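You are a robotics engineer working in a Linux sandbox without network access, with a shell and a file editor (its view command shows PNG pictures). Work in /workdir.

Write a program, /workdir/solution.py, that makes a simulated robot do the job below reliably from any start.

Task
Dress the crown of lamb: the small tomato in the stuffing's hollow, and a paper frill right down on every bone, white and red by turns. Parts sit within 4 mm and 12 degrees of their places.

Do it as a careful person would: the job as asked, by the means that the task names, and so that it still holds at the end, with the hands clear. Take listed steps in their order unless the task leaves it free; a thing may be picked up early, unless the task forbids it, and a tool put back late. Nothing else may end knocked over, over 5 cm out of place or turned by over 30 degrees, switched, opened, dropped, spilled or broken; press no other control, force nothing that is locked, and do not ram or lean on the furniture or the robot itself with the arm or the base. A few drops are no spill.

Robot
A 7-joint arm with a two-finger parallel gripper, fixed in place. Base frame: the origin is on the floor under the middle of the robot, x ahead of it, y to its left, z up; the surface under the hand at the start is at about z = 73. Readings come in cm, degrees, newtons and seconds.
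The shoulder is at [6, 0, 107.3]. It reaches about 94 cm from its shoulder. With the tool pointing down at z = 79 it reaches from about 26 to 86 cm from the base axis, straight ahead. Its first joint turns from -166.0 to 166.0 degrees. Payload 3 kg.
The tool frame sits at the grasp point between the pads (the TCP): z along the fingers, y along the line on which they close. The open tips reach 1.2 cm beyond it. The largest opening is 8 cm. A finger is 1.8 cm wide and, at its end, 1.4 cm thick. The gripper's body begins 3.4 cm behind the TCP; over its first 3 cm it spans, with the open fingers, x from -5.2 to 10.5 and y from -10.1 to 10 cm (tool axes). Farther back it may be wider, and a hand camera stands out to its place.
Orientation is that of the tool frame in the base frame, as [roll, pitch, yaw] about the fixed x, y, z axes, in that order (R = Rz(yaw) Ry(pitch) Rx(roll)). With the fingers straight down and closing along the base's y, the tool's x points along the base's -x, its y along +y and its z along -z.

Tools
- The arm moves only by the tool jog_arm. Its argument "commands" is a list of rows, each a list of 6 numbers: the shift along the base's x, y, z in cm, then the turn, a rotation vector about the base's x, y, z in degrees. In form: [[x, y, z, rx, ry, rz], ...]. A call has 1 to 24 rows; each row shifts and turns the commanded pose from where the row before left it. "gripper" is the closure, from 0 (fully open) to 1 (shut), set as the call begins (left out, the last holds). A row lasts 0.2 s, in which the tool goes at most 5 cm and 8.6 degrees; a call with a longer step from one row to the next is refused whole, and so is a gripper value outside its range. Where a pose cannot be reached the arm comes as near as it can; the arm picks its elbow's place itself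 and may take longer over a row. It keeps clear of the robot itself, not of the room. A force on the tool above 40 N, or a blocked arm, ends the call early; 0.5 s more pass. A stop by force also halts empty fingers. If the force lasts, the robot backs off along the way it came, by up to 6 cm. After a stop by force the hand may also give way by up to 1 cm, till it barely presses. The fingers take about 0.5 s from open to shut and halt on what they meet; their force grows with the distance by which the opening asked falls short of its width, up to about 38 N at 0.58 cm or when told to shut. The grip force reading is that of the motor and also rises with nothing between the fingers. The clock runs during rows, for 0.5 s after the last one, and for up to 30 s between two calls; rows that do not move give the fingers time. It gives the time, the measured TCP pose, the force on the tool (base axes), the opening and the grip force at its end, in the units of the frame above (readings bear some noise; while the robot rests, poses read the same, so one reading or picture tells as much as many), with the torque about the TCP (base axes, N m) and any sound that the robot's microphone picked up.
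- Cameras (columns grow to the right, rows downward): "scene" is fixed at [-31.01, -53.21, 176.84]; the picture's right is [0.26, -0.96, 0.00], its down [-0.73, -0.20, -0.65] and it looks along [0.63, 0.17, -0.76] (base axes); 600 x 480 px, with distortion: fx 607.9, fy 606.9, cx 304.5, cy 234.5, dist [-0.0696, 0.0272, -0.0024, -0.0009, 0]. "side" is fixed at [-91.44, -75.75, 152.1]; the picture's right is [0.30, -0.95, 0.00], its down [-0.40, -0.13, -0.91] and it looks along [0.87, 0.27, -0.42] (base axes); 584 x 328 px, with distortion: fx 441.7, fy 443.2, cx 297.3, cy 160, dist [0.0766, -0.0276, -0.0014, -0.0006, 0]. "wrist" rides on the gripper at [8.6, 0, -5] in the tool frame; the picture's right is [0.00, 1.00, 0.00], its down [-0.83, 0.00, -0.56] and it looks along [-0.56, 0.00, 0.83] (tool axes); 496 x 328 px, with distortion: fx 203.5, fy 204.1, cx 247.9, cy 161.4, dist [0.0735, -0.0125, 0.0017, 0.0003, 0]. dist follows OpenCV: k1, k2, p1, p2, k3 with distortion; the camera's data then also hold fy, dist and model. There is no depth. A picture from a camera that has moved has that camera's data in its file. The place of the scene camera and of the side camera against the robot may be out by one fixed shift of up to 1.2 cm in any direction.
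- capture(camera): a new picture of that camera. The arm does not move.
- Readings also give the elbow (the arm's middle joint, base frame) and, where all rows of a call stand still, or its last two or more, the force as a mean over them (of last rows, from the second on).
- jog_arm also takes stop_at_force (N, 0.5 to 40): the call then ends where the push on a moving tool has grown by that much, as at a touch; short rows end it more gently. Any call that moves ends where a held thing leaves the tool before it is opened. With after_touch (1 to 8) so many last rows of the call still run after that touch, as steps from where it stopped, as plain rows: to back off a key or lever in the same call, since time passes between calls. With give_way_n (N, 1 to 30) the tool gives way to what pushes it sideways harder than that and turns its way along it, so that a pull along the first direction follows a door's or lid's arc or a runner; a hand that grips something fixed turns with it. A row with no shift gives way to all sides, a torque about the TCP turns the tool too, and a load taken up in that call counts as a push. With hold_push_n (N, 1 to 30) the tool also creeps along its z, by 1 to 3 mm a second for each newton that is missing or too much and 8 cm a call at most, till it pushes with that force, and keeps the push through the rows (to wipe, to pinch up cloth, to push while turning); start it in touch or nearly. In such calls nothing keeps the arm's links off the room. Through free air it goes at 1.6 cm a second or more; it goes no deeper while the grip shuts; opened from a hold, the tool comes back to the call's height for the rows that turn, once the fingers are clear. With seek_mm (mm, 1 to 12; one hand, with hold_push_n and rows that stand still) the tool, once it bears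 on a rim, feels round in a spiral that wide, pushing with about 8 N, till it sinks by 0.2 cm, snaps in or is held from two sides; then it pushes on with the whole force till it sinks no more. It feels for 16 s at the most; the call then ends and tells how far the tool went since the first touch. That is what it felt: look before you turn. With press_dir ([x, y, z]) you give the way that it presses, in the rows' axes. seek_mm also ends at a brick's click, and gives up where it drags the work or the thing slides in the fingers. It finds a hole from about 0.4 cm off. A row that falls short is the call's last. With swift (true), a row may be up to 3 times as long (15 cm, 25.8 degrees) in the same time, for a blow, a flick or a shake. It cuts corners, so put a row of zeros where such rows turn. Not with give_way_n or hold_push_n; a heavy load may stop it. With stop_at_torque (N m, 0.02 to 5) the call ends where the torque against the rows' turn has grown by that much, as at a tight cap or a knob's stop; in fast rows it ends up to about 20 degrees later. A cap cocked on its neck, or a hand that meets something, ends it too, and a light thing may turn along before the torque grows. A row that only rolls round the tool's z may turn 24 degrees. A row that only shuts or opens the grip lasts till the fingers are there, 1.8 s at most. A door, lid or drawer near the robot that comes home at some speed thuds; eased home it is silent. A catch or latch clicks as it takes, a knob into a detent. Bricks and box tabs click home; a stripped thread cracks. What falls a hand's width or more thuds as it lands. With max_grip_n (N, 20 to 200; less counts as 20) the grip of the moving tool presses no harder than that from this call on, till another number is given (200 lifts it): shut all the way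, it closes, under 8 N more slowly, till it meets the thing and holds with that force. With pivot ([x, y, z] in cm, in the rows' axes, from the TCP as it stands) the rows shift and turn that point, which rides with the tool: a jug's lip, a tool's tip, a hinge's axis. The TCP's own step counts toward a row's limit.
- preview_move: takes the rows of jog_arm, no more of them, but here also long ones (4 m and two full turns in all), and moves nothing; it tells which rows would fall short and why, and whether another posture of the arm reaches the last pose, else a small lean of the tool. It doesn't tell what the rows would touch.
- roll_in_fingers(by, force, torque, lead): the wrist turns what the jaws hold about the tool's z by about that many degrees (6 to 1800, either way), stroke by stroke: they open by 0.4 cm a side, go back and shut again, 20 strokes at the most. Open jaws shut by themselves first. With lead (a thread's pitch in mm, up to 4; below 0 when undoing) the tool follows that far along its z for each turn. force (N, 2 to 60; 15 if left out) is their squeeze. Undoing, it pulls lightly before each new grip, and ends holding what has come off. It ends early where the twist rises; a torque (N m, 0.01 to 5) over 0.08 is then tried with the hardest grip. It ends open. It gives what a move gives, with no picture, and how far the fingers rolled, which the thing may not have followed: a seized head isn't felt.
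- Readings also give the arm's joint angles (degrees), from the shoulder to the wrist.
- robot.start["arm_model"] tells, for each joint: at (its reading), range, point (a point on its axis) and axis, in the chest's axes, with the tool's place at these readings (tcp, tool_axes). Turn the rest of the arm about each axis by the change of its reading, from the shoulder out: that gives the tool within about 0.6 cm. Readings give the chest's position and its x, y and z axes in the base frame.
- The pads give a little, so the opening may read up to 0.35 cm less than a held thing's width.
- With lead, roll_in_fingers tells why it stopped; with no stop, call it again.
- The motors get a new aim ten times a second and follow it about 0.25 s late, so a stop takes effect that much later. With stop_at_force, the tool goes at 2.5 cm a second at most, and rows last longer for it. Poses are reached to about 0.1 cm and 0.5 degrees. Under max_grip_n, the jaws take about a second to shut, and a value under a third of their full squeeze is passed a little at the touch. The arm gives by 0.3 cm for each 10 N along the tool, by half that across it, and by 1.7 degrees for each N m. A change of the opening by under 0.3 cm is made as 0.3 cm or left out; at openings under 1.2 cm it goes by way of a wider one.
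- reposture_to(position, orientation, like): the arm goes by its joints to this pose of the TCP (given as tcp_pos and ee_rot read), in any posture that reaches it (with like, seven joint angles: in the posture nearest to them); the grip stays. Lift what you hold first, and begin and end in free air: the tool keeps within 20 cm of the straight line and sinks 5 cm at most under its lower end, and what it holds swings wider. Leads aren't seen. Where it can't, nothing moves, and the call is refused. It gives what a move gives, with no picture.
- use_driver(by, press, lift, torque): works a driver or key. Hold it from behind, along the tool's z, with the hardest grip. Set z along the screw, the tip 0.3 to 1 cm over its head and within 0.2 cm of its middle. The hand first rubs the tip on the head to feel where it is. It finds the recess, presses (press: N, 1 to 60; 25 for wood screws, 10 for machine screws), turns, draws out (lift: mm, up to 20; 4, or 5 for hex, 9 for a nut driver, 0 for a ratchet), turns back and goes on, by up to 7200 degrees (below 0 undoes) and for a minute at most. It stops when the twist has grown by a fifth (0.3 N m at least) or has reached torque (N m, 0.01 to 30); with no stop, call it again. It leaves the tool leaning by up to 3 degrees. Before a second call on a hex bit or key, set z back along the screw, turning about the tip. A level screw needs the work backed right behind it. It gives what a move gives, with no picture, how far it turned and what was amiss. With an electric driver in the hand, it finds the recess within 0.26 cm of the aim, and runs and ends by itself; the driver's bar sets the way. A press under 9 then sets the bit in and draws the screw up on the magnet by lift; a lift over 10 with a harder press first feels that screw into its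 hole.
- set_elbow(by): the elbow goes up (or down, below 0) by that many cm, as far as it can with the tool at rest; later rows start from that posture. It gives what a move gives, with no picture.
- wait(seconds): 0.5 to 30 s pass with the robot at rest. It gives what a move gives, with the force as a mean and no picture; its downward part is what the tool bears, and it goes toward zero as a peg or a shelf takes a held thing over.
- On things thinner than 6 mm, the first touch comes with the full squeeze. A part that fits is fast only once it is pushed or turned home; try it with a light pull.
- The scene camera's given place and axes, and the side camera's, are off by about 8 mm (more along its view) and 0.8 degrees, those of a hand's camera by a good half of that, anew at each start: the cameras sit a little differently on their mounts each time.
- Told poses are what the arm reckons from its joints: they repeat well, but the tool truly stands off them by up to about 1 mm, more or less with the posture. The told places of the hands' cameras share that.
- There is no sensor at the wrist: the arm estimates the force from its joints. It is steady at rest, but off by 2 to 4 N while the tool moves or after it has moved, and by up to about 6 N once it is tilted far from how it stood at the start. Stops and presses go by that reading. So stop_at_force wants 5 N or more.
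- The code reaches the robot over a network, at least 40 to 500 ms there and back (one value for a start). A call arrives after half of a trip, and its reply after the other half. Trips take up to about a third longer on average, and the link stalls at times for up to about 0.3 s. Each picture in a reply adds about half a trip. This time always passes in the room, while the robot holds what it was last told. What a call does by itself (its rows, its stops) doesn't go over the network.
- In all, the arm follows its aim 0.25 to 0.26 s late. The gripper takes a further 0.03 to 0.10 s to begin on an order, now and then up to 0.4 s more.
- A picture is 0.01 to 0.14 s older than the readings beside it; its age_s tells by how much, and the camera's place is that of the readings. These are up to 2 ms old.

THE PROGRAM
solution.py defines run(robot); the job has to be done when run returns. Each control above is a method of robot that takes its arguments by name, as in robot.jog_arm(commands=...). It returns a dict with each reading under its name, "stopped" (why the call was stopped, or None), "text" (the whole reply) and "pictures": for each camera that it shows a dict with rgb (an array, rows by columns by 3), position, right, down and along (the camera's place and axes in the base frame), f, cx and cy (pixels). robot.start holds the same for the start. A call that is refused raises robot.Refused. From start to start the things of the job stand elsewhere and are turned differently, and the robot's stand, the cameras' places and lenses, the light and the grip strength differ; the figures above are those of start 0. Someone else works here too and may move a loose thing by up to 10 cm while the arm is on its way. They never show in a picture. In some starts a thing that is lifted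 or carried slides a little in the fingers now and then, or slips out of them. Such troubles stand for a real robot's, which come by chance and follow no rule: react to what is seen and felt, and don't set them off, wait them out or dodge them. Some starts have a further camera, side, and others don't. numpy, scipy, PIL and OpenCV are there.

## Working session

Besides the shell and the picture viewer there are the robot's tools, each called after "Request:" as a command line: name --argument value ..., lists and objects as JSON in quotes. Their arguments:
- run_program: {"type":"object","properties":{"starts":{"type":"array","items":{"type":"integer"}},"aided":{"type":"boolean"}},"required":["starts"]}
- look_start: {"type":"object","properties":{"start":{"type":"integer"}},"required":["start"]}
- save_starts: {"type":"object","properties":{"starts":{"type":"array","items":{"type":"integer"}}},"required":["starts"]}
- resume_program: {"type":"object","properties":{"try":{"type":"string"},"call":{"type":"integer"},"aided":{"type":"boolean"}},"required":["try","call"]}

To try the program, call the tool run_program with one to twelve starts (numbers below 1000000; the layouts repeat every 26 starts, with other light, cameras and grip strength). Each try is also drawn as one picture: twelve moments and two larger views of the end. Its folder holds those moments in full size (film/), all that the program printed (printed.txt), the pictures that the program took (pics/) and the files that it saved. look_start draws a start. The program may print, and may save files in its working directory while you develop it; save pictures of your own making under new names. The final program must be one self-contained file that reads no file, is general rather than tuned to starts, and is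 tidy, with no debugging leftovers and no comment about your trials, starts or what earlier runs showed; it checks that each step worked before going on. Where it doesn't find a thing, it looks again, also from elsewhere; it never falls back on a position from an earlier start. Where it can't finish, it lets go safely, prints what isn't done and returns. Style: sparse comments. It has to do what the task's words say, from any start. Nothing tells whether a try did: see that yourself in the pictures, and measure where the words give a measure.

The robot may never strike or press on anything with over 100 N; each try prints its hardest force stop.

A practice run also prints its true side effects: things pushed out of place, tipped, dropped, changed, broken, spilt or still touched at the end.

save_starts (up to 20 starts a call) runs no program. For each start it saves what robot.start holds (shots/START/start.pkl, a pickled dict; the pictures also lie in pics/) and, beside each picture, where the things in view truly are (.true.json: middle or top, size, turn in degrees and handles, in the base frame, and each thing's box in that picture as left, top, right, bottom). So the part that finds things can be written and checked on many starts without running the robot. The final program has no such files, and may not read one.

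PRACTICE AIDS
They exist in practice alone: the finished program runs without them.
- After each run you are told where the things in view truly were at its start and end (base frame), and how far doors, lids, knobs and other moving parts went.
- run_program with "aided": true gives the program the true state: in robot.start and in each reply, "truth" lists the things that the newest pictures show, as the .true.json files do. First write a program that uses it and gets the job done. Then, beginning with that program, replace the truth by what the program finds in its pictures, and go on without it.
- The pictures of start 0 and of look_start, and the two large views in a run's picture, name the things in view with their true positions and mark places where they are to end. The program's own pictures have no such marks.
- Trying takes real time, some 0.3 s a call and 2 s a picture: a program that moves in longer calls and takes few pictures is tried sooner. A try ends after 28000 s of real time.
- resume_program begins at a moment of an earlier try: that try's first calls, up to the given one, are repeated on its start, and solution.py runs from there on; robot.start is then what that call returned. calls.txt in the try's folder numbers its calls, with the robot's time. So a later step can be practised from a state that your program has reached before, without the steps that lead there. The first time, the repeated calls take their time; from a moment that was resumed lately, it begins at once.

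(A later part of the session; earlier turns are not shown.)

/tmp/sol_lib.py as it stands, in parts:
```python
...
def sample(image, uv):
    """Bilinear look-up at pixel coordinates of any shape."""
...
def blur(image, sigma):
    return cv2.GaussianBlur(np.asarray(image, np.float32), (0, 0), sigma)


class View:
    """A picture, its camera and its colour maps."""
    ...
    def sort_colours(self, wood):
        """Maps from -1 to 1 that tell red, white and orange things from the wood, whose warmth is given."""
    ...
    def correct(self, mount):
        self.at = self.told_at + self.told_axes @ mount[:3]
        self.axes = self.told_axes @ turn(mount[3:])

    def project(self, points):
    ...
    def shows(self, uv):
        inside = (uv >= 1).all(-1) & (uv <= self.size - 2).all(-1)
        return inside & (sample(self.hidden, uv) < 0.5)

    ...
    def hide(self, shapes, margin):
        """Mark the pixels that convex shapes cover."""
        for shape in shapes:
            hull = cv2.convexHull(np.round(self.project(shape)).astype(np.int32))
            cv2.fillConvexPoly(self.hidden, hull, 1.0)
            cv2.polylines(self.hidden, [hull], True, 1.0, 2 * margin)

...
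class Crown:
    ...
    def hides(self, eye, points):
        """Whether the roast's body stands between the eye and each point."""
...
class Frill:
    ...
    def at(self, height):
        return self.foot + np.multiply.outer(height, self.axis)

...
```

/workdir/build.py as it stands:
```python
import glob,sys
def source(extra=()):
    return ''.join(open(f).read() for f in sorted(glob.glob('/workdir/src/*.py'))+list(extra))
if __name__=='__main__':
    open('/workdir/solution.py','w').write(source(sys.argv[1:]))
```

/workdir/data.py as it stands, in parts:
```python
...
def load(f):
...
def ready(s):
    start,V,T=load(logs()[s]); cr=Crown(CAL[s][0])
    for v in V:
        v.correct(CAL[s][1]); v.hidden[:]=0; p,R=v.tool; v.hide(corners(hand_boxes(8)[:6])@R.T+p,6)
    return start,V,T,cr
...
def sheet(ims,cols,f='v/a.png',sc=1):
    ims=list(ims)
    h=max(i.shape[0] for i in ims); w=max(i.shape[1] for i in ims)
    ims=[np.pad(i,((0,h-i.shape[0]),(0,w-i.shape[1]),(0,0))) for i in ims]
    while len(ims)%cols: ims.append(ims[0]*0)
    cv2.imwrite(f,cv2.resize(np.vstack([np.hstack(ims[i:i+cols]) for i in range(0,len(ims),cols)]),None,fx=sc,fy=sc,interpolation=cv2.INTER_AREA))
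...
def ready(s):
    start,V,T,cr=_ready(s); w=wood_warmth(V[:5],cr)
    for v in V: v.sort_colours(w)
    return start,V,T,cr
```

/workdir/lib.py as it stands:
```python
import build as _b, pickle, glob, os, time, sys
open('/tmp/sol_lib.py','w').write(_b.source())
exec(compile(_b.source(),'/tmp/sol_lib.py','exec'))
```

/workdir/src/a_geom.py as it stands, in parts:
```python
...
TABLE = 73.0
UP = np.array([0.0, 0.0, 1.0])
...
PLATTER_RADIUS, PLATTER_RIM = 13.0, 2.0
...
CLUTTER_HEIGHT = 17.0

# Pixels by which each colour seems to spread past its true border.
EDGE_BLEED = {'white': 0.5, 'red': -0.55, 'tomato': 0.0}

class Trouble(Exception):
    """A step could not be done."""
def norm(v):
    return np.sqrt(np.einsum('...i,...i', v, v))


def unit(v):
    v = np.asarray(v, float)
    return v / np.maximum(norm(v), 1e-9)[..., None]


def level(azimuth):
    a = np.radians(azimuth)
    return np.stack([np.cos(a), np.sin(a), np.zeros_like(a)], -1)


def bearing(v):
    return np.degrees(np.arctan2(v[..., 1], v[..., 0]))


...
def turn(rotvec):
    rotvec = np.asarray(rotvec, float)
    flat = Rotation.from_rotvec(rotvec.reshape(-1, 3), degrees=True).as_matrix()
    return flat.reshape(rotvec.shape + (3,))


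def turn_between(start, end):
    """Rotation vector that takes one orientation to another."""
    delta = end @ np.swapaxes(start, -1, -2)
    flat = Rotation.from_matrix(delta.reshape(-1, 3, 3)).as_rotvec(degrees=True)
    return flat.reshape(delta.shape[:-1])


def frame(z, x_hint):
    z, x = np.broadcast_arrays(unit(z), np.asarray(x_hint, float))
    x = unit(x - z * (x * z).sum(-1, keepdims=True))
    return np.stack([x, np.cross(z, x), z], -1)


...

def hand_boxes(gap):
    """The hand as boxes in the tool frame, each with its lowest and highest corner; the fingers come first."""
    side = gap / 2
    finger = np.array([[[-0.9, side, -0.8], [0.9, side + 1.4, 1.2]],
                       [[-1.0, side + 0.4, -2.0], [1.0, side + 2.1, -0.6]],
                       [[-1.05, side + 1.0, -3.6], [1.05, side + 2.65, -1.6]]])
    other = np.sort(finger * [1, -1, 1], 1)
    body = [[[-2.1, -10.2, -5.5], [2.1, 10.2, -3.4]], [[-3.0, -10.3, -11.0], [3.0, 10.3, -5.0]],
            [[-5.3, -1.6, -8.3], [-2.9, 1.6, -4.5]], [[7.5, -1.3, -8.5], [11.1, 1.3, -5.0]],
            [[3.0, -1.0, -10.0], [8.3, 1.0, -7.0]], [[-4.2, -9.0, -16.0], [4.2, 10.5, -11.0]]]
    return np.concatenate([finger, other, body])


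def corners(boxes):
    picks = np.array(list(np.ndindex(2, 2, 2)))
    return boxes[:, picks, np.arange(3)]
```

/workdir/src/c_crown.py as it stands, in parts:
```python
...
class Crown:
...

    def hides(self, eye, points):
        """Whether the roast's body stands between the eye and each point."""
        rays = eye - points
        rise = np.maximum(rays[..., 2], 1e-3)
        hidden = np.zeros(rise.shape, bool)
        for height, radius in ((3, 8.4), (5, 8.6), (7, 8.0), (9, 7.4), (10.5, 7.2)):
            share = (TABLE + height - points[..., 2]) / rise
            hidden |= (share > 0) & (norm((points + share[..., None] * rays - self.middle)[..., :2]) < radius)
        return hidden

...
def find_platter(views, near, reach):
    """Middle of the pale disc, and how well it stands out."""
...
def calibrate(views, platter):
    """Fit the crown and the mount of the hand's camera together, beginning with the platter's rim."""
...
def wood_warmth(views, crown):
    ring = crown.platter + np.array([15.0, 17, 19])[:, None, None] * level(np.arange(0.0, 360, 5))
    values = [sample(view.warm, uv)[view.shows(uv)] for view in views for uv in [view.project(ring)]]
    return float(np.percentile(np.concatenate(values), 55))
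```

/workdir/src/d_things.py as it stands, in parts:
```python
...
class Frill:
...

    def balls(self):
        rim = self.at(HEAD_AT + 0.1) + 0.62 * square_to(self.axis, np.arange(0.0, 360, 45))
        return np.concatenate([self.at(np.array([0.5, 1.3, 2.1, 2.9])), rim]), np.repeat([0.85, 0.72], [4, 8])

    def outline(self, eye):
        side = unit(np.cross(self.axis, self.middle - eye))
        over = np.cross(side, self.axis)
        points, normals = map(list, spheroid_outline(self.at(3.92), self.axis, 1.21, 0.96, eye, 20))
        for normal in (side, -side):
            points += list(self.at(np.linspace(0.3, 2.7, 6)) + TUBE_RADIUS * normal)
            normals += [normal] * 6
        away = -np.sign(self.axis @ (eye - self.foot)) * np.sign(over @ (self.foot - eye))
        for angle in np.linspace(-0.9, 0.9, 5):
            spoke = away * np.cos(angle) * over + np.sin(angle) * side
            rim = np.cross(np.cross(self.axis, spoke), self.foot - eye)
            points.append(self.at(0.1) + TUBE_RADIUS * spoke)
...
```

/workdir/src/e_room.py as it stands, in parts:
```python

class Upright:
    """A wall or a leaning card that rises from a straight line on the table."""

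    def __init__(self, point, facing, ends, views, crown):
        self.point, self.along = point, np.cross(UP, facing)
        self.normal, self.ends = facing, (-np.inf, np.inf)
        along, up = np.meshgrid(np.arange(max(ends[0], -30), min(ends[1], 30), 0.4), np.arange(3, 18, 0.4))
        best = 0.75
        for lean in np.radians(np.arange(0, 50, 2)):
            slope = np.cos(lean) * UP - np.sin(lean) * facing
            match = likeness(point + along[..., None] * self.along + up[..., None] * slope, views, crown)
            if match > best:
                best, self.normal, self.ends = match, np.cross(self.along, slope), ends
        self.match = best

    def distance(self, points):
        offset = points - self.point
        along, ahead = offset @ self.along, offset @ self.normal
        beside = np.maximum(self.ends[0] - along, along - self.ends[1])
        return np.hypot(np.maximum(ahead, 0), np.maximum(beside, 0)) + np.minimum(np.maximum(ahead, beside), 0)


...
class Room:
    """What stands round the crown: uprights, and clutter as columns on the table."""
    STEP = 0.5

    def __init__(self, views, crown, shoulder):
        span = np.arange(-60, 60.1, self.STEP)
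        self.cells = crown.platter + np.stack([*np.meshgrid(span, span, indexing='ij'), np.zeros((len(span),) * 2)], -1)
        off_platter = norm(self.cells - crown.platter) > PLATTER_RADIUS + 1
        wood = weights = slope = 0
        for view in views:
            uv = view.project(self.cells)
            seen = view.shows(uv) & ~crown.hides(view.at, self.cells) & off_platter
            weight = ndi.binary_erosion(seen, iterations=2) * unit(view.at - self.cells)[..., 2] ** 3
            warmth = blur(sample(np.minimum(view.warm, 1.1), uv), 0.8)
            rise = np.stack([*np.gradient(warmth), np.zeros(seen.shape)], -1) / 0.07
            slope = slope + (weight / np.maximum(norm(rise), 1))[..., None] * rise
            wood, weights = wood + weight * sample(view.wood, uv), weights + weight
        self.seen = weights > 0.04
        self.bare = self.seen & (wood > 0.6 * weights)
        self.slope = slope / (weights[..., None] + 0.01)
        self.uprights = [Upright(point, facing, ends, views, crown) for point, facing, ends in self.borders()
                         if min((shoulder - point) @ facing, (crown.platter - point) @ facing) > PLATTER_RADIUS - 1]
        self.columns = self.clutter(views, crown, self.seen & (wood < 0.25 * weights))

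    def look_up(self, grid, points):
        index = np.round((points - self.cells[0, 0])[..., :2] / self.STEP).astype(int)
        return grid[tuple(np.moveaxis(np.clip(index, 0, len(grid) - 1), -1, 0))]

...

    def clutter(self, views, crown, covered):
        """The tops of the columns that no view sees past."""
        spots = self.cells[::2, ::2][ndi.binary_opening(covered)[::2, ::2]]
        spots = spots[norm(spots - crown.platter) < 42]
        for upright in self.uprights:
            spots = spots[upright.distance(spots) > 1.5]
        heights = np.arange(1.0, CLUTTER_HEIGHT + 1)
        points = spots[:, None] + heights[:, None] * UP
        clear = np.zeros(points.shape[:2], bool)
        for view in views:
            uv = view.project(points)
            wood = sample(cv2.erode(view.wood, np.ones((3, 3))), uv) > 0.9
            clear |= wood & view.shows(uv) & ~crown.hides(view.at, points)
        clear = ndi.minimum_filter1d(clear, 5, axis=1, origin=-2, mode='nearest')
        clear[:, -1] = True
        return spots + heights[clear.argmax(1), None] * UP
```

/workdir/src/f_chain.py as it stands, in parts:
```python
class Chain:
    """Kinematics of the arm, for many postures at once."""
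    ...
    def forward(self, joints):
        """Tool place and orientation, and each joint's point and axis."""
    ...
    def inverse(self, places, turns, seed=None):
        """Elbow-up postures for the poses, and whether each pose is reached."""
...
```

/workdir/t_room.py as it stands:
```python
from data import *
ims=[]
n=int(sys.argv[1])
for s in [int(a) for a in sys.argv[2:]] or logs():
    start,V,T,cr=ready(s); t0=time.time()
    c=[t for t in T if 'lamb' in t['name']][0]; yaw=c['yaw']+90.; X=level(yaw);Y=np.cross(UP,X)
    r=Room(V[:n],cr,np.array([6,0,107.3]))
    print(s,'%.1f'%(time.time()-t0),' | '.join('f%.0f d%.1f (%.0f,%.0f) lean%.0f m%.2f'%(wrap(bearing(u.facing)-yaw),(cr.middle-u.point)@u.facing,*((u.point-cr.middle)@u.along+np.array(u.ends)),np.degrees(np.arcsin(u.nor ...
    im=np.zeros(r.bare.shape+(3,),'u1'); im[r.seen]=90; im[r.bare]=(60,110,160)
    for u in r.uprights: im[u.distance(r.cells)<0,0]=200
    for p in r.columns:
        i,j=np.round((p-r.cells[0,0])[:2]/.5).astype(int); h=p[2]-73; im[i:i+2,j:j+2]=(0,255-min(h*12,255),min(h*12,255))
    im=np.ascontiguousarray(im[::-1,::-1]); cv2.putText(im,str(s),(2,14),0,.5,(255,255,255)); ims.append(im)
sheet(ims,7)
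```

View /workdir/v/a.png

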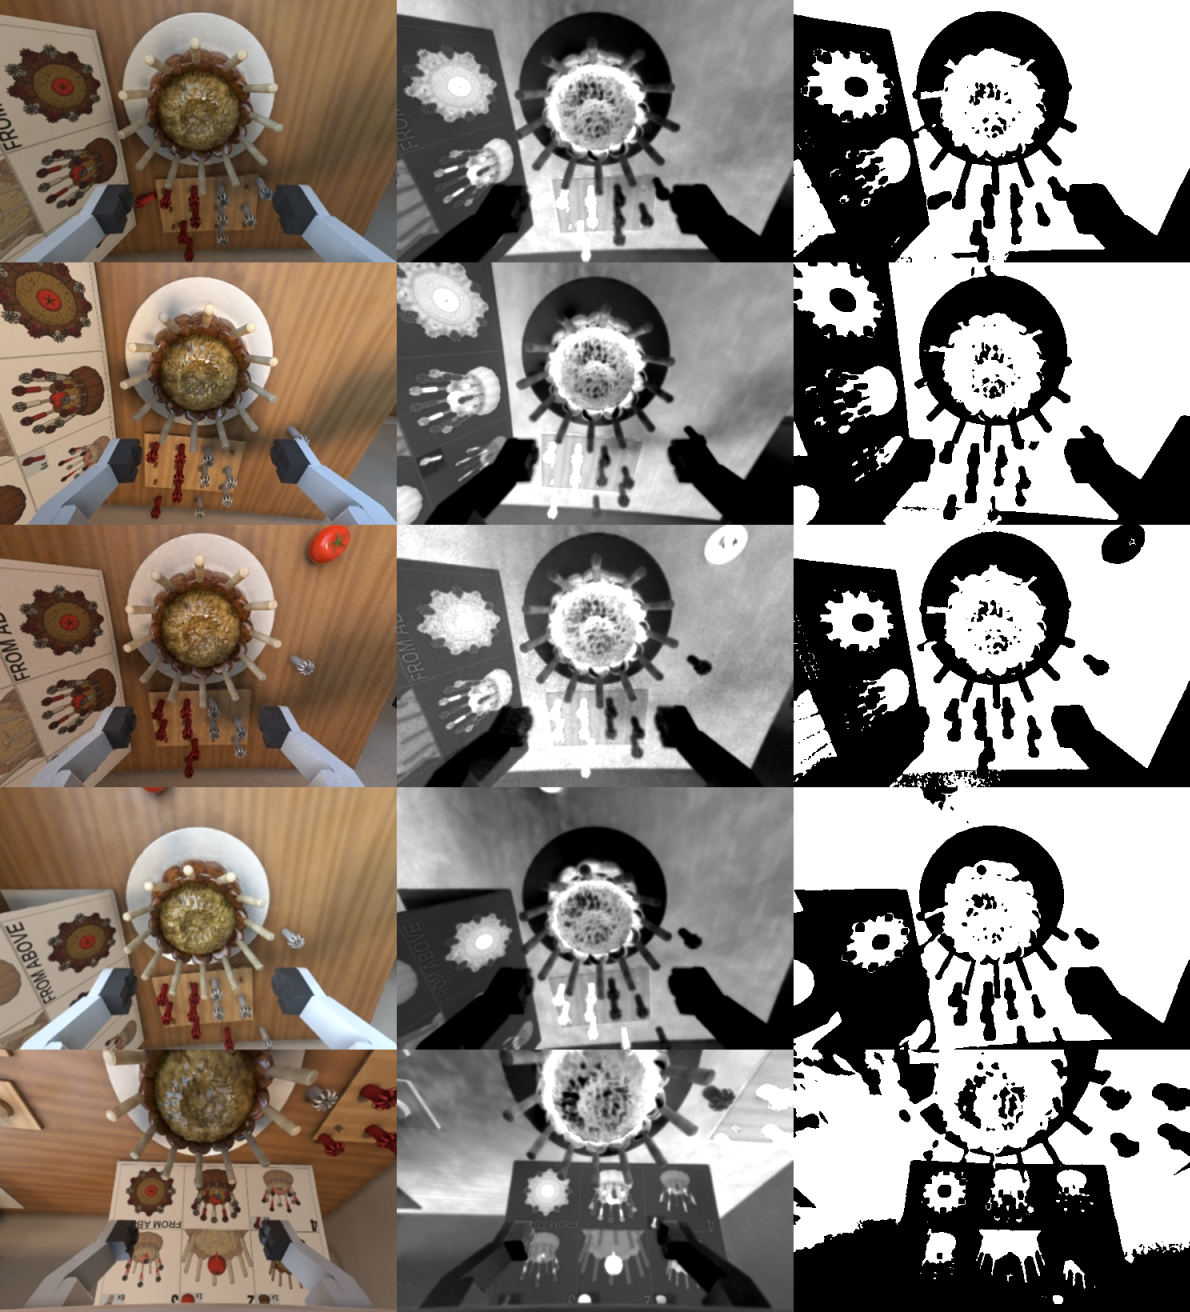

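```bash
cd /workdir && sed -i 's/self.normal, self.ends = facing, (-np.inf, np.inf)/self.facing, self.normal, self.ends = facing, facing, (-np.inf, np.inf)/' src/e_room.py; python3 t_room.py 5 | sed 's/ (-inf,inf) lean0 m0.75//g'; echo; python3 t_room.py 14 | sed 's/ (-inf,inf) lean0 m0.75//g'
```

```text
0 0.4 f-90 d41.8 | f180 d17.6 (-33,11) lean28 m0.93
1 0.5 f-90 d41.9 | f-178 d18.8 (-27,17) lean28 m0.94 | f89 d44.8
2 0.4 f-90 d41.8 | f-179 d18.1 (-32,12) lean28 m0.88
3 0.4 f-90 d42.1 | f179 d16.7 (-25,20) lean28 m0.90
4 0.6 f-90 d42.0 | f178 d18.3 (-38,8) lean28 m0.95 | f-82 d47.1 | f180 d39.9
5 0.4 f-90 d41.9 | f-179 d18.9 (-40,10) lean28 m0.96
6 0.5 f-90 d41.9 | f-180 d39.4 | f178 d15.9 (-33,11) lean28 m0.89
7 0.5 f-90 d42.0 | f-179 d39.2 | f-180 d17.1 (-28,16) lean26 m0.92
8 0.5 f-180 d39.8 | f-179 d17.9 (-33,11) lean26 m0.93 | f-89 d41.7
9 0.5 f-90 d42.0 | f-180 d40.0 | f177 d16.8 (-36,8) lean28 m0.95
10 0.5 f-90 d41.8 | f-176 d16.1 (-25,19) lean28 m0.93 | f-85 d44.8
11 0.5 f180 d39.7 | f-90 d41.7 | f-179 d15.7 (-41,3) lean26 m0.95
12 0.4 f-90 d41.7 | f178 d16.8 (-25,19) lean28 m0.91
13 0.5 f-90 d41.8 | f180 d39.7 | f179 d16.9 (-40,6) lean28 m0.95
14 0.5 f-90 d42.0 | f-180 d39.8 | f175 d16.8 (-30,14) lean28 m0.92
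15 0.4 f-90 d41.9 | f-180 d39.8 | f177 d17.5 (-25,19) lean28 m0.93
16 0.5 f180 d39.9 | f-90 d41.8 | f-177 d19.1 (-41,7) lean28 m0.91
17 0.5 f-90 d42.0 | f175 d16.0 (-42,2) lean28 m0.94 | f179 d39.8
18 0.4 f-90 d41.8 | f-180 d16.3 (-21,23) lean28 m0.94
19 0.4 f-90 d41.7 | f-180 d16.0 (-24,21) lean28 m0.94
20 0.5 f-90 d41.5 | f175 d15.8 (-81,3) lean26 m0.92 | f-179 d39.7
21 0.5 f-90 d41.8 | f-179 d39.5 | f-179 d15.6 (-28,16) lean28 m0.93
22 0.5 f-90 d42.0 | f-175 d18.2 (-31,14) lean26 m0.87 | f-179 d39.5
23 0.5 f-90 d41.9 | f-179 d39.1 | f-179 d15.6 (-29,15) lean28 m0.93
24 0.6 f-90 d41.9 | f-180 d39.9 | f180 d18.3 (-34,10) lean28 m0.93 | f89 d44.9
25 0.5 f-90 d41.8 | f-180 d39.4 | f-180 d19.3 (-31,13) lean28 m0.93
38 0.4 f-89 d41.6 | f180 d40.1 | f178 d16.9 (-25,19) lean28 m0.93

0 0.7 f-90 d41.7 | f180 d17.6 (-32,12) lean26 m0.93
1 1.1 f-90 d41.9 | f-178 d18.8 (-32,18) lean26 m0.91 | f89 d44.8
2 0.8 f-90 d41.8 | f-179 d18.1 (-32,12) lean26 m0.91
3 0.8 f-90 d42.0 | f179 d16.7 (-24,20) lean26 m0.90
4 1.0 f-90 d41.9 | f178 d18.2 (-37,8) lean26 m0.94 | f179 d40.0
5 0.7 f-90 d41.8 | f-179 d18.9 (-40,9) lean26 m0.96
6 1.3 f-90 d41.8 | f-180 d39.5 | f178 d15.9 (-32,11) lean26 m0.89
7 1.1 f-90 d41.8 | f-180 d39.6 | f-180 d17.0 (-28,15) lean26 m0.93
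8 1.0 f-90 d41.8 | f180 d39.9 | f-179 d17.9 (-32,11) lean26 m0.93
9 1.0 f-90 d41.9 | f-180 d40.0 | f176 d16.9 (-35,8) lean26 m0.95
10 0.7 f-90 d41.8 | f-177 d16.1 (-25,18) lean28 m0.90
11 1.0 f180 d39.7 | f-90 d41.8 | f-179 d15.7 (-40,3) lean26 m0.93
12 0.7 f-90 d41.8 | f178 d16.9 (-25,19) lean26 m0.89
13 1.0 f-90 d41.8 | f180 d39.7 | f179 d16.9 (-37,6) lean28 m0.96
14 1.2 f-90 d41.9 | f-180 d40.0 | f175 d16.8 (-29,14) lean26 m0.88
15 1.1 f-90 d41.8 | f180 d17.8 (-23,20) lean26 m0.87 | f-180 d39.8
16 1.2 f-180 d39.7 | f-90 d41.8 | f-180 d18.1 (-38,-1) lean26 m0.88
17 1.3 f-90 d41.8 | f176 d16.3 (-41,2) lean26 m0.87 | f179 d39.7
18 0.9 f-90 d41.8 | f-178 d16.3 (-20,24) lean26 m0.90
19 0.9 f-90 d41.7 | f-178 d16.1 (-23,20) lean26 m0.89
20 1.3 f-90 d41.7 | f175 d15.8 (-40,3) lean26 m0.88 | f-180 d39.9
21 1.2 f-90 d41.8 | f-178 d15.8 (-27,16) lean26 m0.89 | f-180 d39.9
22 1.2 f-90 d42.0 | f-175 d18.2 (-30,14) lean26 m0.89 | f180 d40.2
23 1.2 f-90 d41.8 | f-178 d15.7 (-28,15) lean26 m0.91 | f-179 d39.1
24 1.2 f-90 d41.8 | f-180 d39.8 | f180 d18.4 (-34,9) lean26 m0.88
25 1.2 f-90 d41.8 | f-180 d39.5 | f179 d19.0 (-31,13) lean28 m0.92
38 1.2 f-90 d41.8 | f-179 d39.6 | f179 d17.1 (-24,19) lean26 m0.89
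```

```bash
cd /workdir && cat > t_x.py <<'E'
from data import *
start,V,T,cr=ready(16)
span=np.arange(-45,45,.25); cells=cr.platter+np.stack([*np.meshgrid(span[::-1],span[::-1],indexing='ij'),np.zeros((len(span),)*2)],-1)
ims=[]
for k in (0,2,5,8,10,11,12,13):
    v=V[k]; uv=v.project(cells); im=np.ascontiguousarray(sample(v.rgb,uv)[...,::-1]*v.shows(uv)[...,None]); cv2.line(im,(0,180-76),(360,180-76),(0,255,0)); cv2.putText(im,str(k),(2,14),0,.5,(255,255,255)); ims.append(im)
sheet(ims,4)
E
python3 t_x.py
```

```text
Traceback (most recent call last):
  File "/workdir/t_x.py", line 6, in <module>
    v=V[k]; uv=v.project(cells); im=np.ascontiguousarray(sample(v.rgb,uv)[...,::-1]*v.shows(uv)[...,None]); cv2.line(im,(0,180-76),(360,180-76),(0,255,0)); cv2.putText(im,str(k),(2,14),0,.5,(255,255,255)); ims.append(im)
      ~^^^
IndexError: list index out of range
```

View /workdir/v/a.png

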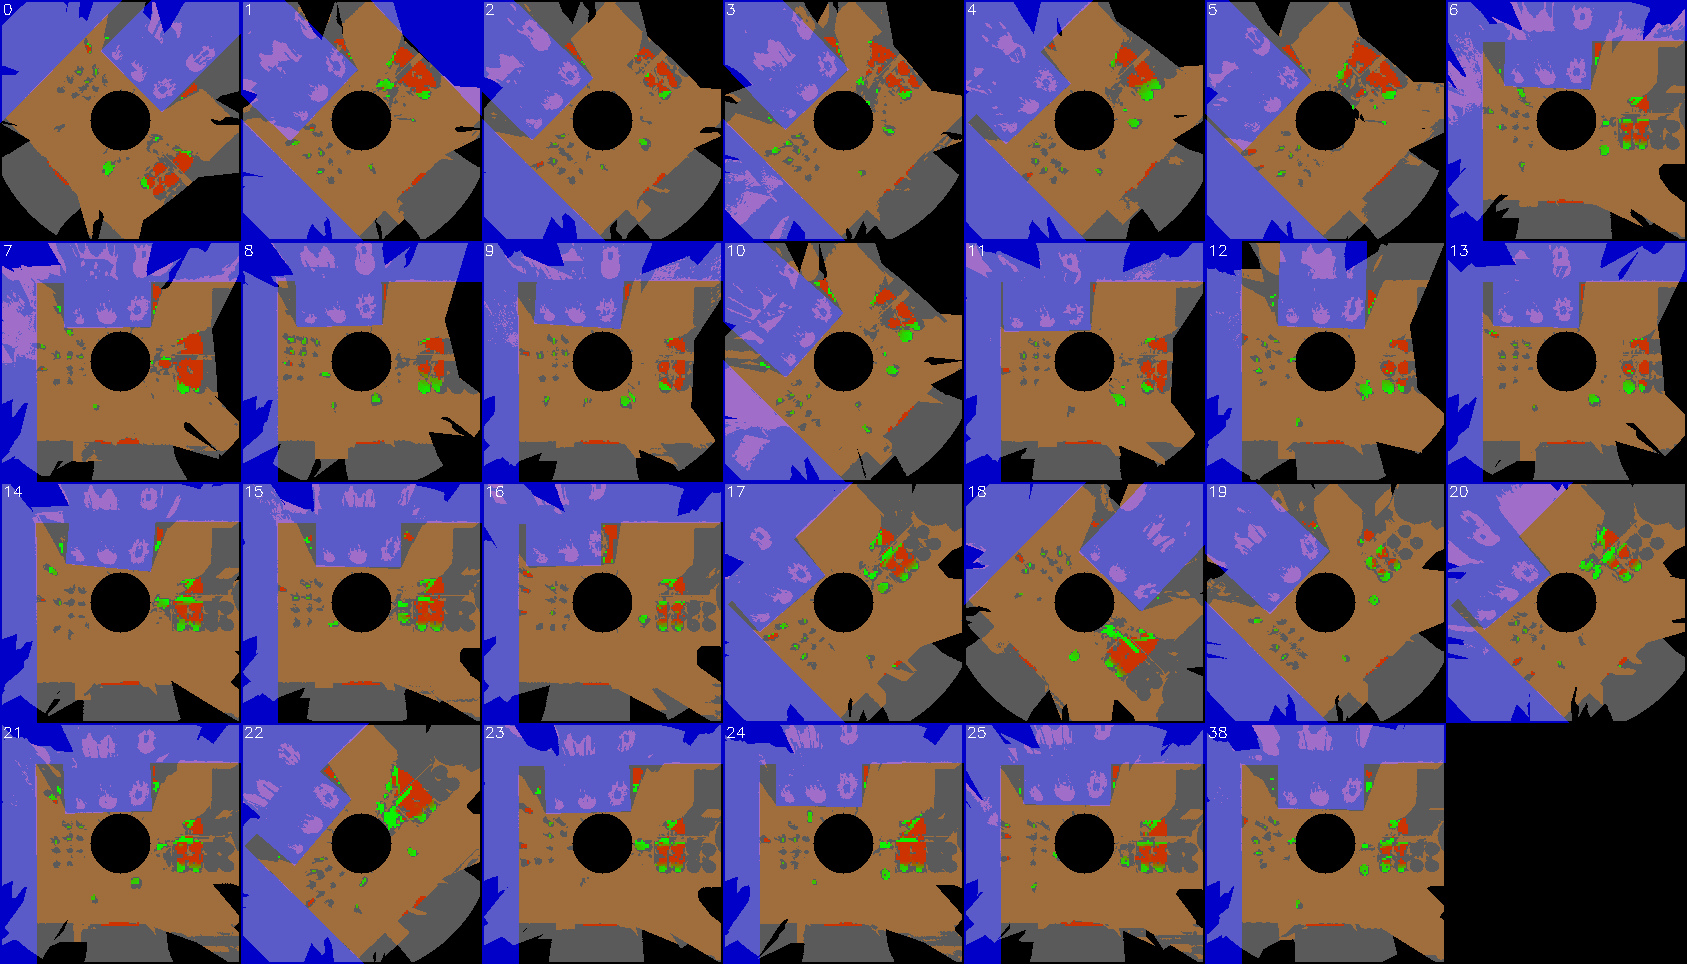

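```bash
cd /workdir && python3 - <<'E'
p='/workdir/src/e_room.py'
s=open(p).read()
i=s.index("            wood = sample(cv2.erode")
s=s[:i]+'''            clear |= (sample(blur(view.wood, 1), uv) > 0.75) & view.shows(uv) & ~crown.hides(view.at, points)
        clear[:, :-1] &= clear[:, 1:]
        clear[:, -1] = True
        return spots + np.minimum(1.2 * heights[clear.argmax(1), None], CLUTTER_HEIGHT) * UP
'''
open(p,'w').write(s)
E
cat > t_room2.py <<'E'
from data import *
ims=[]
for s in (6,14,15,16,17,18,19,20,21,22,23,24,25,38):
    start,V,T,cr=ready(s)
    c=[t for t in T if 'lamb' in t['name']][0]; yaw=c['yaw']+90.; X=level(yaw);Y=np.cross(UP,X)
    r=Room(V,cr,np.array([6,0,107.3]))
    im=np.zeros((40*6,36*6,3),'u1')+60
    for p in r.columns:
        x,y,h=np.array([X,Y,UP])@(p-cr.middle); i,j=int((20-x)*6),int((-10-y)*6)
        if 0<=i<235 and 0<=j<210: im[i:i+6,j:j+6]=cv2.applyColorMap(np.uint8([[min(h*15,255)]]),cv2.COLORMAP_JET)[0,0]
    cv2.circle(im,(120,75),8,(255,255,255)); cv2.putText(im,str(s),(2,14),0,.5,(255,255,255)); ims.append(im)
sheet(ims,7)
E
python3 t_room2.py
```

```text
(no output)
```

View /workdir/v/a.png

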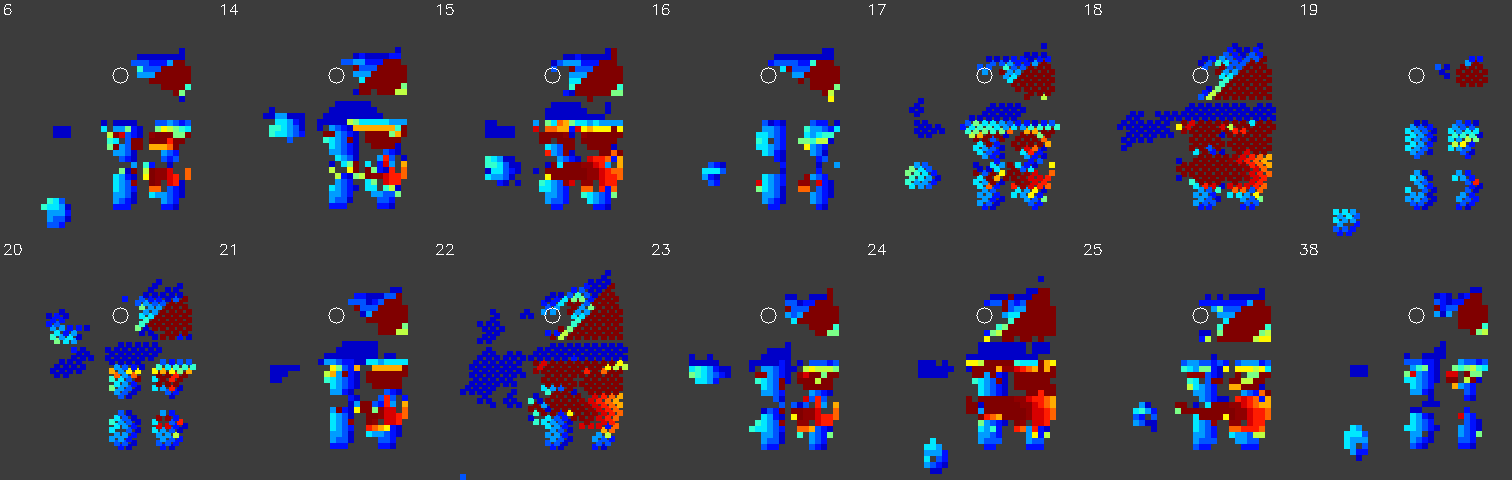

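```bash
cd /workdir && python3 - <<'E'
p='/workdir/src/a_geom.py'
s=open(p).read()
i=s.index('def hand_boxes')
s=s[:i]+'''def corners(boxes):
    return boxes[..., np.array(list(np.ndindex(2, 2, 2))), np.arange(3)]


def finger_corners(gap):
    one = corners(FINGER_BOXES) + [0, gap / 2, 0]
    return np.concatenate([one, one * [1, -1, 1]])
'''
s=s.replace('''
# Pixels by''','''
# The hand as boxes in the tool frame, by lowest and highest corner; a finger's y counts from its pad.
FINGER_BOXES = np.array([[[-0.9, 0.0, -0.9], [0.9, 1.45, 1.2]], [[-0.95, 0.3, -1.6], [0.95, 1.9, -0.9]],
                         [[-1.0, 0.6, -2.3], [1.0, 2.3, -1.6]], [[-1.1, 0.8, -4.2], [1.1, 2.65, -2.3]]])
HAND_BOXES = np.array([[[-2.1, -10.2, -5.5], [2.1, 10.2, -3.4]], [[-3.0, -10.3, -11.0], [3.0, 10.3, -5.0]],
                       [[-5.3, -1.6, -8.3], [-2.9, 1.6, -4.5]], [[7.5, -1.3, -8.5], [11.1, 1.3, -5.0]],
                       [[3.0, -1.0, -10.0], [8.3, 1.0, -7.0]], [[-4.2, -9.0, -16.0], [4.2, 10.5, -11.0]]])

# Pixels by''')
open(p,'w').write(s)
p='/workdir/src/c_crown.py'
s=open(p).read()
s=s.replace('''    def hides(''','''    def balls(self):
        bones = self.tips[:, None] - np.arange(0.15, 5, 0.7)[:, None] * self.axes[:, None]
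        around = level(np.arange(0.0, 360, 15))
        rim = self.platter + (PLATTER_RADIUS - 0.35) * level(np.arange(0.0, 360, 3)) + (PLATTER_RIM - 0.35) * UP
        parts = [(bones.reshape(-1, 3), 0.52), (self.middle + 5.3 * around + 4.0 * UP, 3.6),
                 (self.middle + 5.0 * around + 7.7 * UP, 2.6), (rim, 0.4)]
        return np.concatenate([centres for centres, _ in parts]), np.concatenate([[r] * len(c) for c, r in parts])

    def distance(self, points):
        """Distance from the platter's dish and from the stuffing."""
        radius, height = norm((points - self.platter)[..., :2]), points[..., 2] - TABLE
        dish = np.clip(PLATTER_RIM - 0.4 * (PLATTER_RADIUS - radius), 0.7, PLATTER_RIM)
        return np.minimum(np.maximum(radius - PLATTER_RADIUS, height - dish), np.maximum(radius - 6, height - 10))

    def hides(''')
open(p,'w').write(s)

p='/workdir/src/e_room.py'
s=open(p).read()
i=s.index('    def clutter(')
s=s[:i].rstrip()+'\n'
s=s.replace("        self.columns = self.clutter(views, crown, self.seen & (wood < 0.25 * weights))\n","")
s=s.replace('"""What stands round the crown: uprights, and clutter as columns on the table."""','"""The bare table round the crown, and the uprights that bound it."""')
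s=s.replace("self.facing, self.normal, self.ends = facing, facing, (-np.inf, np.inf)","self.normal, self.ends = facing, (-np.inf, np.inf)").replace("        self.match = best\n","")
s=s.replace('''class Upright:''','''class Level:
    def __init__(self, height):
        self.height = height

    def distance(self, points):
        return points[..., 2] - self.height


class Upright:''')
open(p,'w').write(s)
E
cat > src/g_space.py <<'E'


def box_distance(points, boxes):
    """Signed distance from each point to the nearest of the boxes."""
    beyond = np.maximum(boxes[:, 0] - points[:, None], points[:, None] - boxes[:, 1])
    return (norm(np.maximum(beyond, 0)) + np.minimum(beyond.max(-1), 0)).min(1)


class Space:
    """Solids and balls that the hand and the arm have to keep clear of."""
    FAR = 5.0

    def __init__(self, chain, solids, balls=()):
        self.chain, self.solids = chain, solids
        column = chain.shoulder * [1, 1, 0] + np.outer(np.arange(76.0, 116, 8), UP), np.full(5, 12.0)
        self.centres, self.radii = (np.concatenate(part) for part in zip(column, *balls))
        ends = corners(HAND_BOXES)
        self.hand_points = np.concatenate([ends.reshape(-1, 3)] + [ends[:2].reshape(-1, 3) * [1, share, 1]
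                                                                   for share in (0.15, 0.45, 0.75)])

    def from_solids(self, points):
        return np.min([solid.distance(points) for solid in self.solids], 0)

    def hand_room(self, places, turns, gaps, held=None):
        """For each pose the clearance of the fingers, and that of the hand with what it holds."""
        gaps = np.broadcast_to(gaps, len(places))
        boxes = HAND_BOXES if held is None else np.concatenate([HAND_BOXES, [held]])
        points = self.hand_points if held is None else np.concatenate([self.hand_points, corners(held)])
        shut = finger_corners(0)[[0, 3, 4, 7]].reshape(-1, 3)
        tips = shut + gaps[:, None, None] / 2 * np.outer(np.repeat([1, -1], 16), [0, 1, 0])
        back = np.swapaxes(turns, 1, 2)
        fingers = np.minimum(self.from_solids(places[:, None] + tips @ back).min(1), self.FAR)
        hand = np.minimum(self.from_solids(places[:, None] + points @ back).min(1), self.FAR)
        outside = np.maximum(np.maximum(places.min(0) - self.centres, self.centres - places.max(0)), 0)
        near = norm(outside) - self.radii < 23
        local, radii = (self.centres[near] - places[:, None]) @ turns, self.radii[near]
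        close = (abs(local - [2.9, 0, -5.5]) < np.add.outer(radii + self.FAR, [8.2, 10.5, 10.5])).all(-1)
        pose, ball = np.nonzero(close)
        local = local[close]
        np.minimum.at(hand, pose, box_distance(local, boxes) - radii[ball])
        local[:, 1] = abs(local[:, 1]) - gaps[pose] / 2
        close = norm(local) - radii[ball] < 8
        np.minimum.at(fingers, pose[close], box_distance(local[close], FINGER_BOXES) - radii[ball[close]])
        return fingers, hand

    def arm_room(self, joints):
        centres, radii = self.chain.balls(joints)
        apart = cdist(centres.reshape(-1, 3), self.centres[5:]) - self.radii[5:]
        from_balls = apart.min(1, initial=99).reshape(len(joints), -1)
        return (np.minimum(self.from_solids(centres), from_balls) - radii).min(1)

    def room(self, joints, gap, held=None):
        places, turns, _, _ = self.chain.forward(joints)
        return np.minimum(np.minimum(*self.hand_room(places, turns, gap, held)), self.arm_room(joints))

    def between(self, start, end, step=2.0):
        """Postures from one to another, so close that no part of the hand goes much over a step."""
        places, turns, _, _ = self.chain.forward(np.linspace(start, end, 9))
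        way = norm(np.diff(places, axis=0)) + 0.22 * norm(turn_between(turns[:-1], turns[1:]))
        return np.linspace(start, end, int(8 * way.max() / step) + 2)

    def route(self, start, goal, gap, held=None):
        """Postures that lead from start to goal through free air, rising where they have to."""
        ends = np.array([start, goal])
        places, turns, _, _ = self.chain.forward(ends)
        end_room = self.room(ends, gap, held)
        inward = unit((self.chain.shoulder - places) * [1, 1, 0])

        def free(stops):
            path = np.concatenate([self.between(a, b) for a, b in zip(stops, stops[1:])])
            from_ends = norm(self.chain.forward(path)[0][:, None] - places)
            wanted = np.minimum((end_room - 0.25 + 0.12 * from_ends).min(1), 2.0)
            return (self.room(path, gap, held) >= wanted).all()

        if free(ends):
            return ends
        for pull in (0, 8, 18):
            for height in TABLE + np.array([12, 17, 22, 27, 33, 40]):
                rise = np.outer(np.maximum(height - places[:, 2], 2), UP)
                above, reached = self.chain.inverse(places + rise + pull * inward, turns, ends)
                if reached.all() and free([start, *above, goal]):
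                    return [start, *above, goal]
        raise Trouble('no free way leads there')
E
cat > src/h_arm.py <<'E'


class Arm:
    """The robot's controls, with its last readings."""

    def __init__(self, robot):
        self.robot, self.chain = robot, Chain(robot.start)
        self.note(robot.start)
        view = View(robot.start['pictures']['wrist'])
        self.eye_at, self.eye_axes = (view.at - self.place) @ self.turn, self.turn.T @ view.axes
        self.lens, self.mount = view, np.zeros(6)

    def note(self, reply):
        self.place = np.array(reply['tcp_pos'], float)
        self.turn = Rotation.from_euler('xyz', reply['ee_rot'], degrees=True).as_matrix()
        self.joints, self.gap = np.array(reply['joint angles'], float), reply['finger_gap']
        self.stopped = bool(reply.get('stopped'))

    def posture(self):
        return self.chain.inverse(self.place[None], self.turn[None])[0][0]

    def follow(self, places, turns, **options):
        """Go through the poses, one to a row; False if the arm was stopped."""
        places, turns = np.concatenate([[self.place], places]), np.concatenate([[self.turn], turns])
        rows = np.hstack([np.diff(places, axis=0), turn_between(turns[:-1], turns[1:])]).tolist()
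        for first in range(0, len(rows), 24):
            self.note(self.robot.jog_arm(commands=rows[first:first + 24], **options))
            if self.stopped:
                return False
        return True

    def straight(self, place, tool=None, step=2.0, **options):
        swing = turn_between(self.turn, self.turn if tool is None else tool)
        count = int(max(norm(place - self.place) / step, norm(swing) / min(4 * step, 6))) + 1
        shares = np.arange(1, count + 1)[:, None] / count
        return self.follow(self.place + shares * (place - self.place), turn(shares * swing) @ self.turn, **options)

    def settle(self, place, tool):
        for _ in range(2):
            if norm(place - self.place) > 0.06 or norm(turn_between(self.turn, tool)) > 0.35:
                self.straight(place, tool)
        if norm(place - self.place) > 0.3 or norm(turn_between(self.turn, tool)) > 1.5:
            raise Trouble('the arm did not reach its place')

    def travel(self, space, place, tool, held=None):
        goal, reached = self.chain.inverse(place[None], tool[None])
        if not reached[0]:
            raise Trouble('a place is out of reach')
        self.centre_elbow(space, held)
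        stops = space.route(self.posture(), goal[0], self.gap, held)
        legs = [space.between(a, b, 4.0) for a, b in zip(stops, stops[1:])]
        places, turns, _, _ = self.chain.forward(np.concatenate(legs))
        keep = spaced(places, turns)
        places[-1], turns[-1] = place, tool
        if not self.follow(places[keep], turns[keep]) or norm(place - self.place) > 2:
            raise Trouble('the arm was stopped on its way')
        self.centre_elbow(space, held)

    def centre_elbow(self, space, held):
        """Bring the arm back to the posture that the clearances were reckoned for."""
        postures = np.array([self.joints, self.posture()])
        actual, wanted = self.chain.balls(postures)[0]
        if norm(actual - wanted).max() < 5 and abs(self.joints[2]) < 40:
            return
        room = space.room(np.linspace(*postures, 12), self.gap, held)
        if room.min() > 1.5:
            angles = Rotation.from_matrix(self.turn).as_euler('xyz', degrees=True)
            try:
                self.note(self.robot.reposture_to(position=self.place.tolist(), orientation=angles.tolist(),
                                                  like=postures[1].tolist()))
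            except self.robot.Refused:
                pass

    def grip(self, gap):
        self.note(self.robot.jog_arm(commands=[[0.0] * 6] * 4, gripper=float(np.clip(1 - gap / 8, 0, 1))))

    def look(self, camera='wrist'):
        view = View(self.robot.capture(camera=camera)['pictures'][camera])
        if camera == 'wrist':
            view.correct(self.mount)
            view.hide(finger_corners(self.gap) @ self.turn.T + self.place, 7)
        return view

    def tool_for_eye(self, eyes, axes):
        turns = axes @ self.eye_axes.T
        return eyes - turns @ self.eye_at, turns


def spaced(places, turns):
    """Indices of poses that lie at most one row's step apart."""
    keep, last = [], 0
    for index in range(1, len(places) - 1):
        pause = norm(places[index + 1] - places[index]) < 1e-6
        if pause or norm(places[index + 1] - places[last]) > 4 or norm(turn_between(turns[last], turns[index + 1])) > 7.5:
            keep += [index] * (1 + pause)
            last = index
    return keep + [len(places) - 1] * 2
E
sed -i 's/space.between(a, b, 4.0)/space.between(a, b, 0.5)/' src/h_arm.py
sed -i 's/^from scipy.optimize.*/from scipy.spatial.distance import cdist/' src/a_geom.py
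cat > src/i_scene.py <<'E'


def grid(*spans):
    return np.stack(np.meshgrid(*spans, indexing='ij'), -1).reshape(-1, len(spans))


class Scene:
    """What is known of the table, and the looking that keeps it up to date."""

    def __init__(self, arm):
        self.arm, self.chain = arm, arm.chain
        self.crown = self.room = self.board = self.wood = self.tomato = None
        self.clutter = None
        self.loose, self.seated, self.views = [], {}, []

    def space(self, without=None):
        solids = [Level(TABLE + CLUTTER_HEIGHT if self.clutter is None else TABLE)]
        solids += self.room.uprights if self.room else []
        things = [self.crown, self.board, self.tomato, *self.loose, *self.seated.values()]
        balls = [thing.balls() for thing in things if thing and thing is not without]
        solids += [thing for thing in (self.crown, self.board) if thing]
        return Space(self.chain, solids, balls + ([] if self.clutter is None else [self.clutter]))

    def look(self):
        view = self.arm.look()
        if self.wood:
            view.sort_colours(self.wood)
        return view

    def spot_crown(self):
        """Rough place of the crown; the hand is turned aside for another look if need be."""
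        arm = self.arm
        views = [View(picture) for picture in arm.robot.start['pictures'].values()]
        place, tool = arm.place, arm.turn
        for swing in (-15, 15, -30, None):
            spot, score = max((spot_crown(view) for view in views[:]), key=lambda found: found[1])
            if score > 0.5:
                return spot
            if swing is not None:
                arm.travel(self.space(), turn(swing * UP) @ place + 8 * UP, turn(swing * UP) @ tool)
                views = [arm.look('scene'), arm.look()]
        raise Trouble('the crown was not found')

    def find_crown(self):
        arm, spot = self.arm, self.spot_crown()
        heading = bearing(spot - self.chain.shoulder)
        arm.travel(self.space(), spot + 32 * UP, frame(-UP, -level(heading)))
        self.views = [self.look()]
        spot, _ = find_platter(self.views, spot, 8)
        for extra in (0, 35):
            for yaw, lean in ((-90, 0.15), (-20, -0.2), (20, 0.15), (90, 0.15), (165, 0.0)):
                ahead = level(heading + yaw + extra)
                arm.travel(self.space(), spot + 24 * UP, frame(lean * ahead - UP, -ahead))
                self.views.append(self.look())
            spot, _ = find_platter(self.views, spot, 3)
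            crown, arm.mount, share = calibrate(self.views, spot)
            if share > 0.6:
                self.crown, self.wood = crown, wood_warmth(self.views, crown)
                for view in self.views:
                    view.sort_colours(self.wood)
                self.room = Room(self.views, crown, self.chain.shoulder)
                return
        raise Trouble('the bones were not found')

    def stations(self, targets, distance, elevations):
        """Reachable and free poses from which the hand's camera looks at one of the targets."""
        index, azimuth, elevation, roll = grid(np.arange(len(targets)), np.arange(0.0, 360, 45), elevations,
                                               np.arange(0.0, 360, 45)).T
        back = np.cos(np.radians(elevation))[:, None] * level(azimuth) + np.outer(np.sin(np.radians(elevation)), UP)
        eyes, axes = targets[index.astype(int)] + distance * back, frame(-back, level(roll))
        places, turns = self.arm.tool_for_eye(eyes, axes)
        good = np.flatnonzero((turns[:, 2, 2] < -0.7) & (norm(places - self.chain.shoulder) < 90))
        joints, reached = self.chain.inverse(places[good], turns[good])
        reached &= strain(joints) < 1
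        good, joints = good[reached], joints[reached]
        free = self.space().room(joints, 8.0) > 3 if len(good) else []
        return eyes[good[free]], axes[good[free]], joints[free]

    def look_from(self, eye, axes):
        self.arm.travel(self.space(), *self.arm.tool_for_eye(eye, axes))
        return self.look()

    def covers(self, eye, axes, points):
        """Whether a camera at this pose would show each point well."""
        local = (points - eye) @ axes
        x, y = (local[:, :2] / np.maximum(local[:, 2:], 0.1)).T
        inside = (abs(x) < 0.95) & (y > -0.65) & ((y < 0.18) | ((y < 0.65) & (abs(x) < 0.2)))
        return inside & (norm(local) < 40) & ~self.crown.hides(eye, points)

    def table_spots(self, step):
        """Places on the table, within the arm's reach, at which a thing may lie."""
        span = np.arange(-46, 46.1, step)
        spots = self.crown.platter + grid(span, span, [0.0])
        radius = norm(spots - self.crown.platter)
        open_table = ndi.binary_dilation(self.room.bare, iterations=6)
        good = (radius < 46) & (radius > 9) & self.room.look_up(open_table, spots) | (radius > 9) & (radius < 15)
        good &= norm((spots - self.chain.shoulder)[:, :2]) < 93
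        for upright in self.room.uprights:
            good &= upright.distance(spots) > 0
        return spots[good]

    def tour(self, count):
        cells = self.table_spots(3) + 3 * UP
        need = np.exp(-norm(cells - self.crown.middle) / 40)
        eyes, axes, joints = self.stations(self.table_spots(11.5), 30, [68.0, 86.0])
        cover = np.array([self.covers(eye, tool, cells) for eye, tool in zip(eyes, axes)])
        unused = np.ones(len(eyes), bool)
        for _ in range(count):
            gain = cover @ need / need.sum() - 0.0003 * abs(joints - self.arm.joints).max(1) - 0.05 * strain(joints)
            best = np.argmax(np.where(unused, gain, -9))
            need, unused = need * np.where(cover[best], 0.4, 1), unused & (norm(eyes - eyes[best]) > 9)
            yield self.look_from(eyes[best], axes[best])
E
cat >> src/f_chain.py <<'E'


def strain(joints):
    """How near each posture is to a stretched or folded elbow, a straight wrist or the end of the last joint."""
    elbow, wrist, roll = joints[:, 3], joints[:, 5], joints[:, 6]
    parts = [(55 - elbow) / 25, (elbow - 145) / 15, (25 - abs(wrist)) / 18, (abs(roll + 45) - 140) / 25]
    return (np.maximum(parts, 0) ** 2).sum(0)
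E
cat > dev/spy.py <<'E'


import pickle, time
class Spy:
    def __init__(s,robot): s.r=robot; s.start=robot.start; s.Refused=robot.Refused; s.log=[]; s.last=robot.start
    def __getattr__(s,name):
        def call(**kw):
            r=getattr(s.r,name)(**kw)
            if name=='capture': s.log.append(('',kw['camera'],r,s.last))
            elif 'tcp_pos' in r: s.last=r
            return r
        return call
    def save(s): pickle.dump((s.start,s.log),open('log.pkl','wb'))
E
cat > dev/survey.py <<'E'
def run(robot):
    robot=Spy(robot)
    try:
        arm=Arm(robot); sc=Scene(arm); sc.find_crown(); t=time.time()
        for v in sc.tour(8):
            p=arm.place
            arm.straight(p+2.5*v.axes[:,0]); sc.look()
            d=unit(v.axes[:,1]*[1,1,0]); arm.straight(p+2.5*d); sc.look()
        print(time.time()-t)
    finally: robot.save()
E
python3 build.py dev/spy.py dev/survey.py; python3 - <<'E'
import pickle
s,l=pickle.load(open('/workdir/runs/010_start1/log.pkl','rb'))
print(s['arm_model']['range'])
E
```

```text
[[-164.0, 164.0], [-99.0, 99.0], [-164.0, 164.0], [6.0, 174.0], [-164.0, 164.0], [-33.0, 179.0], [-209.0, 119.0]]
```

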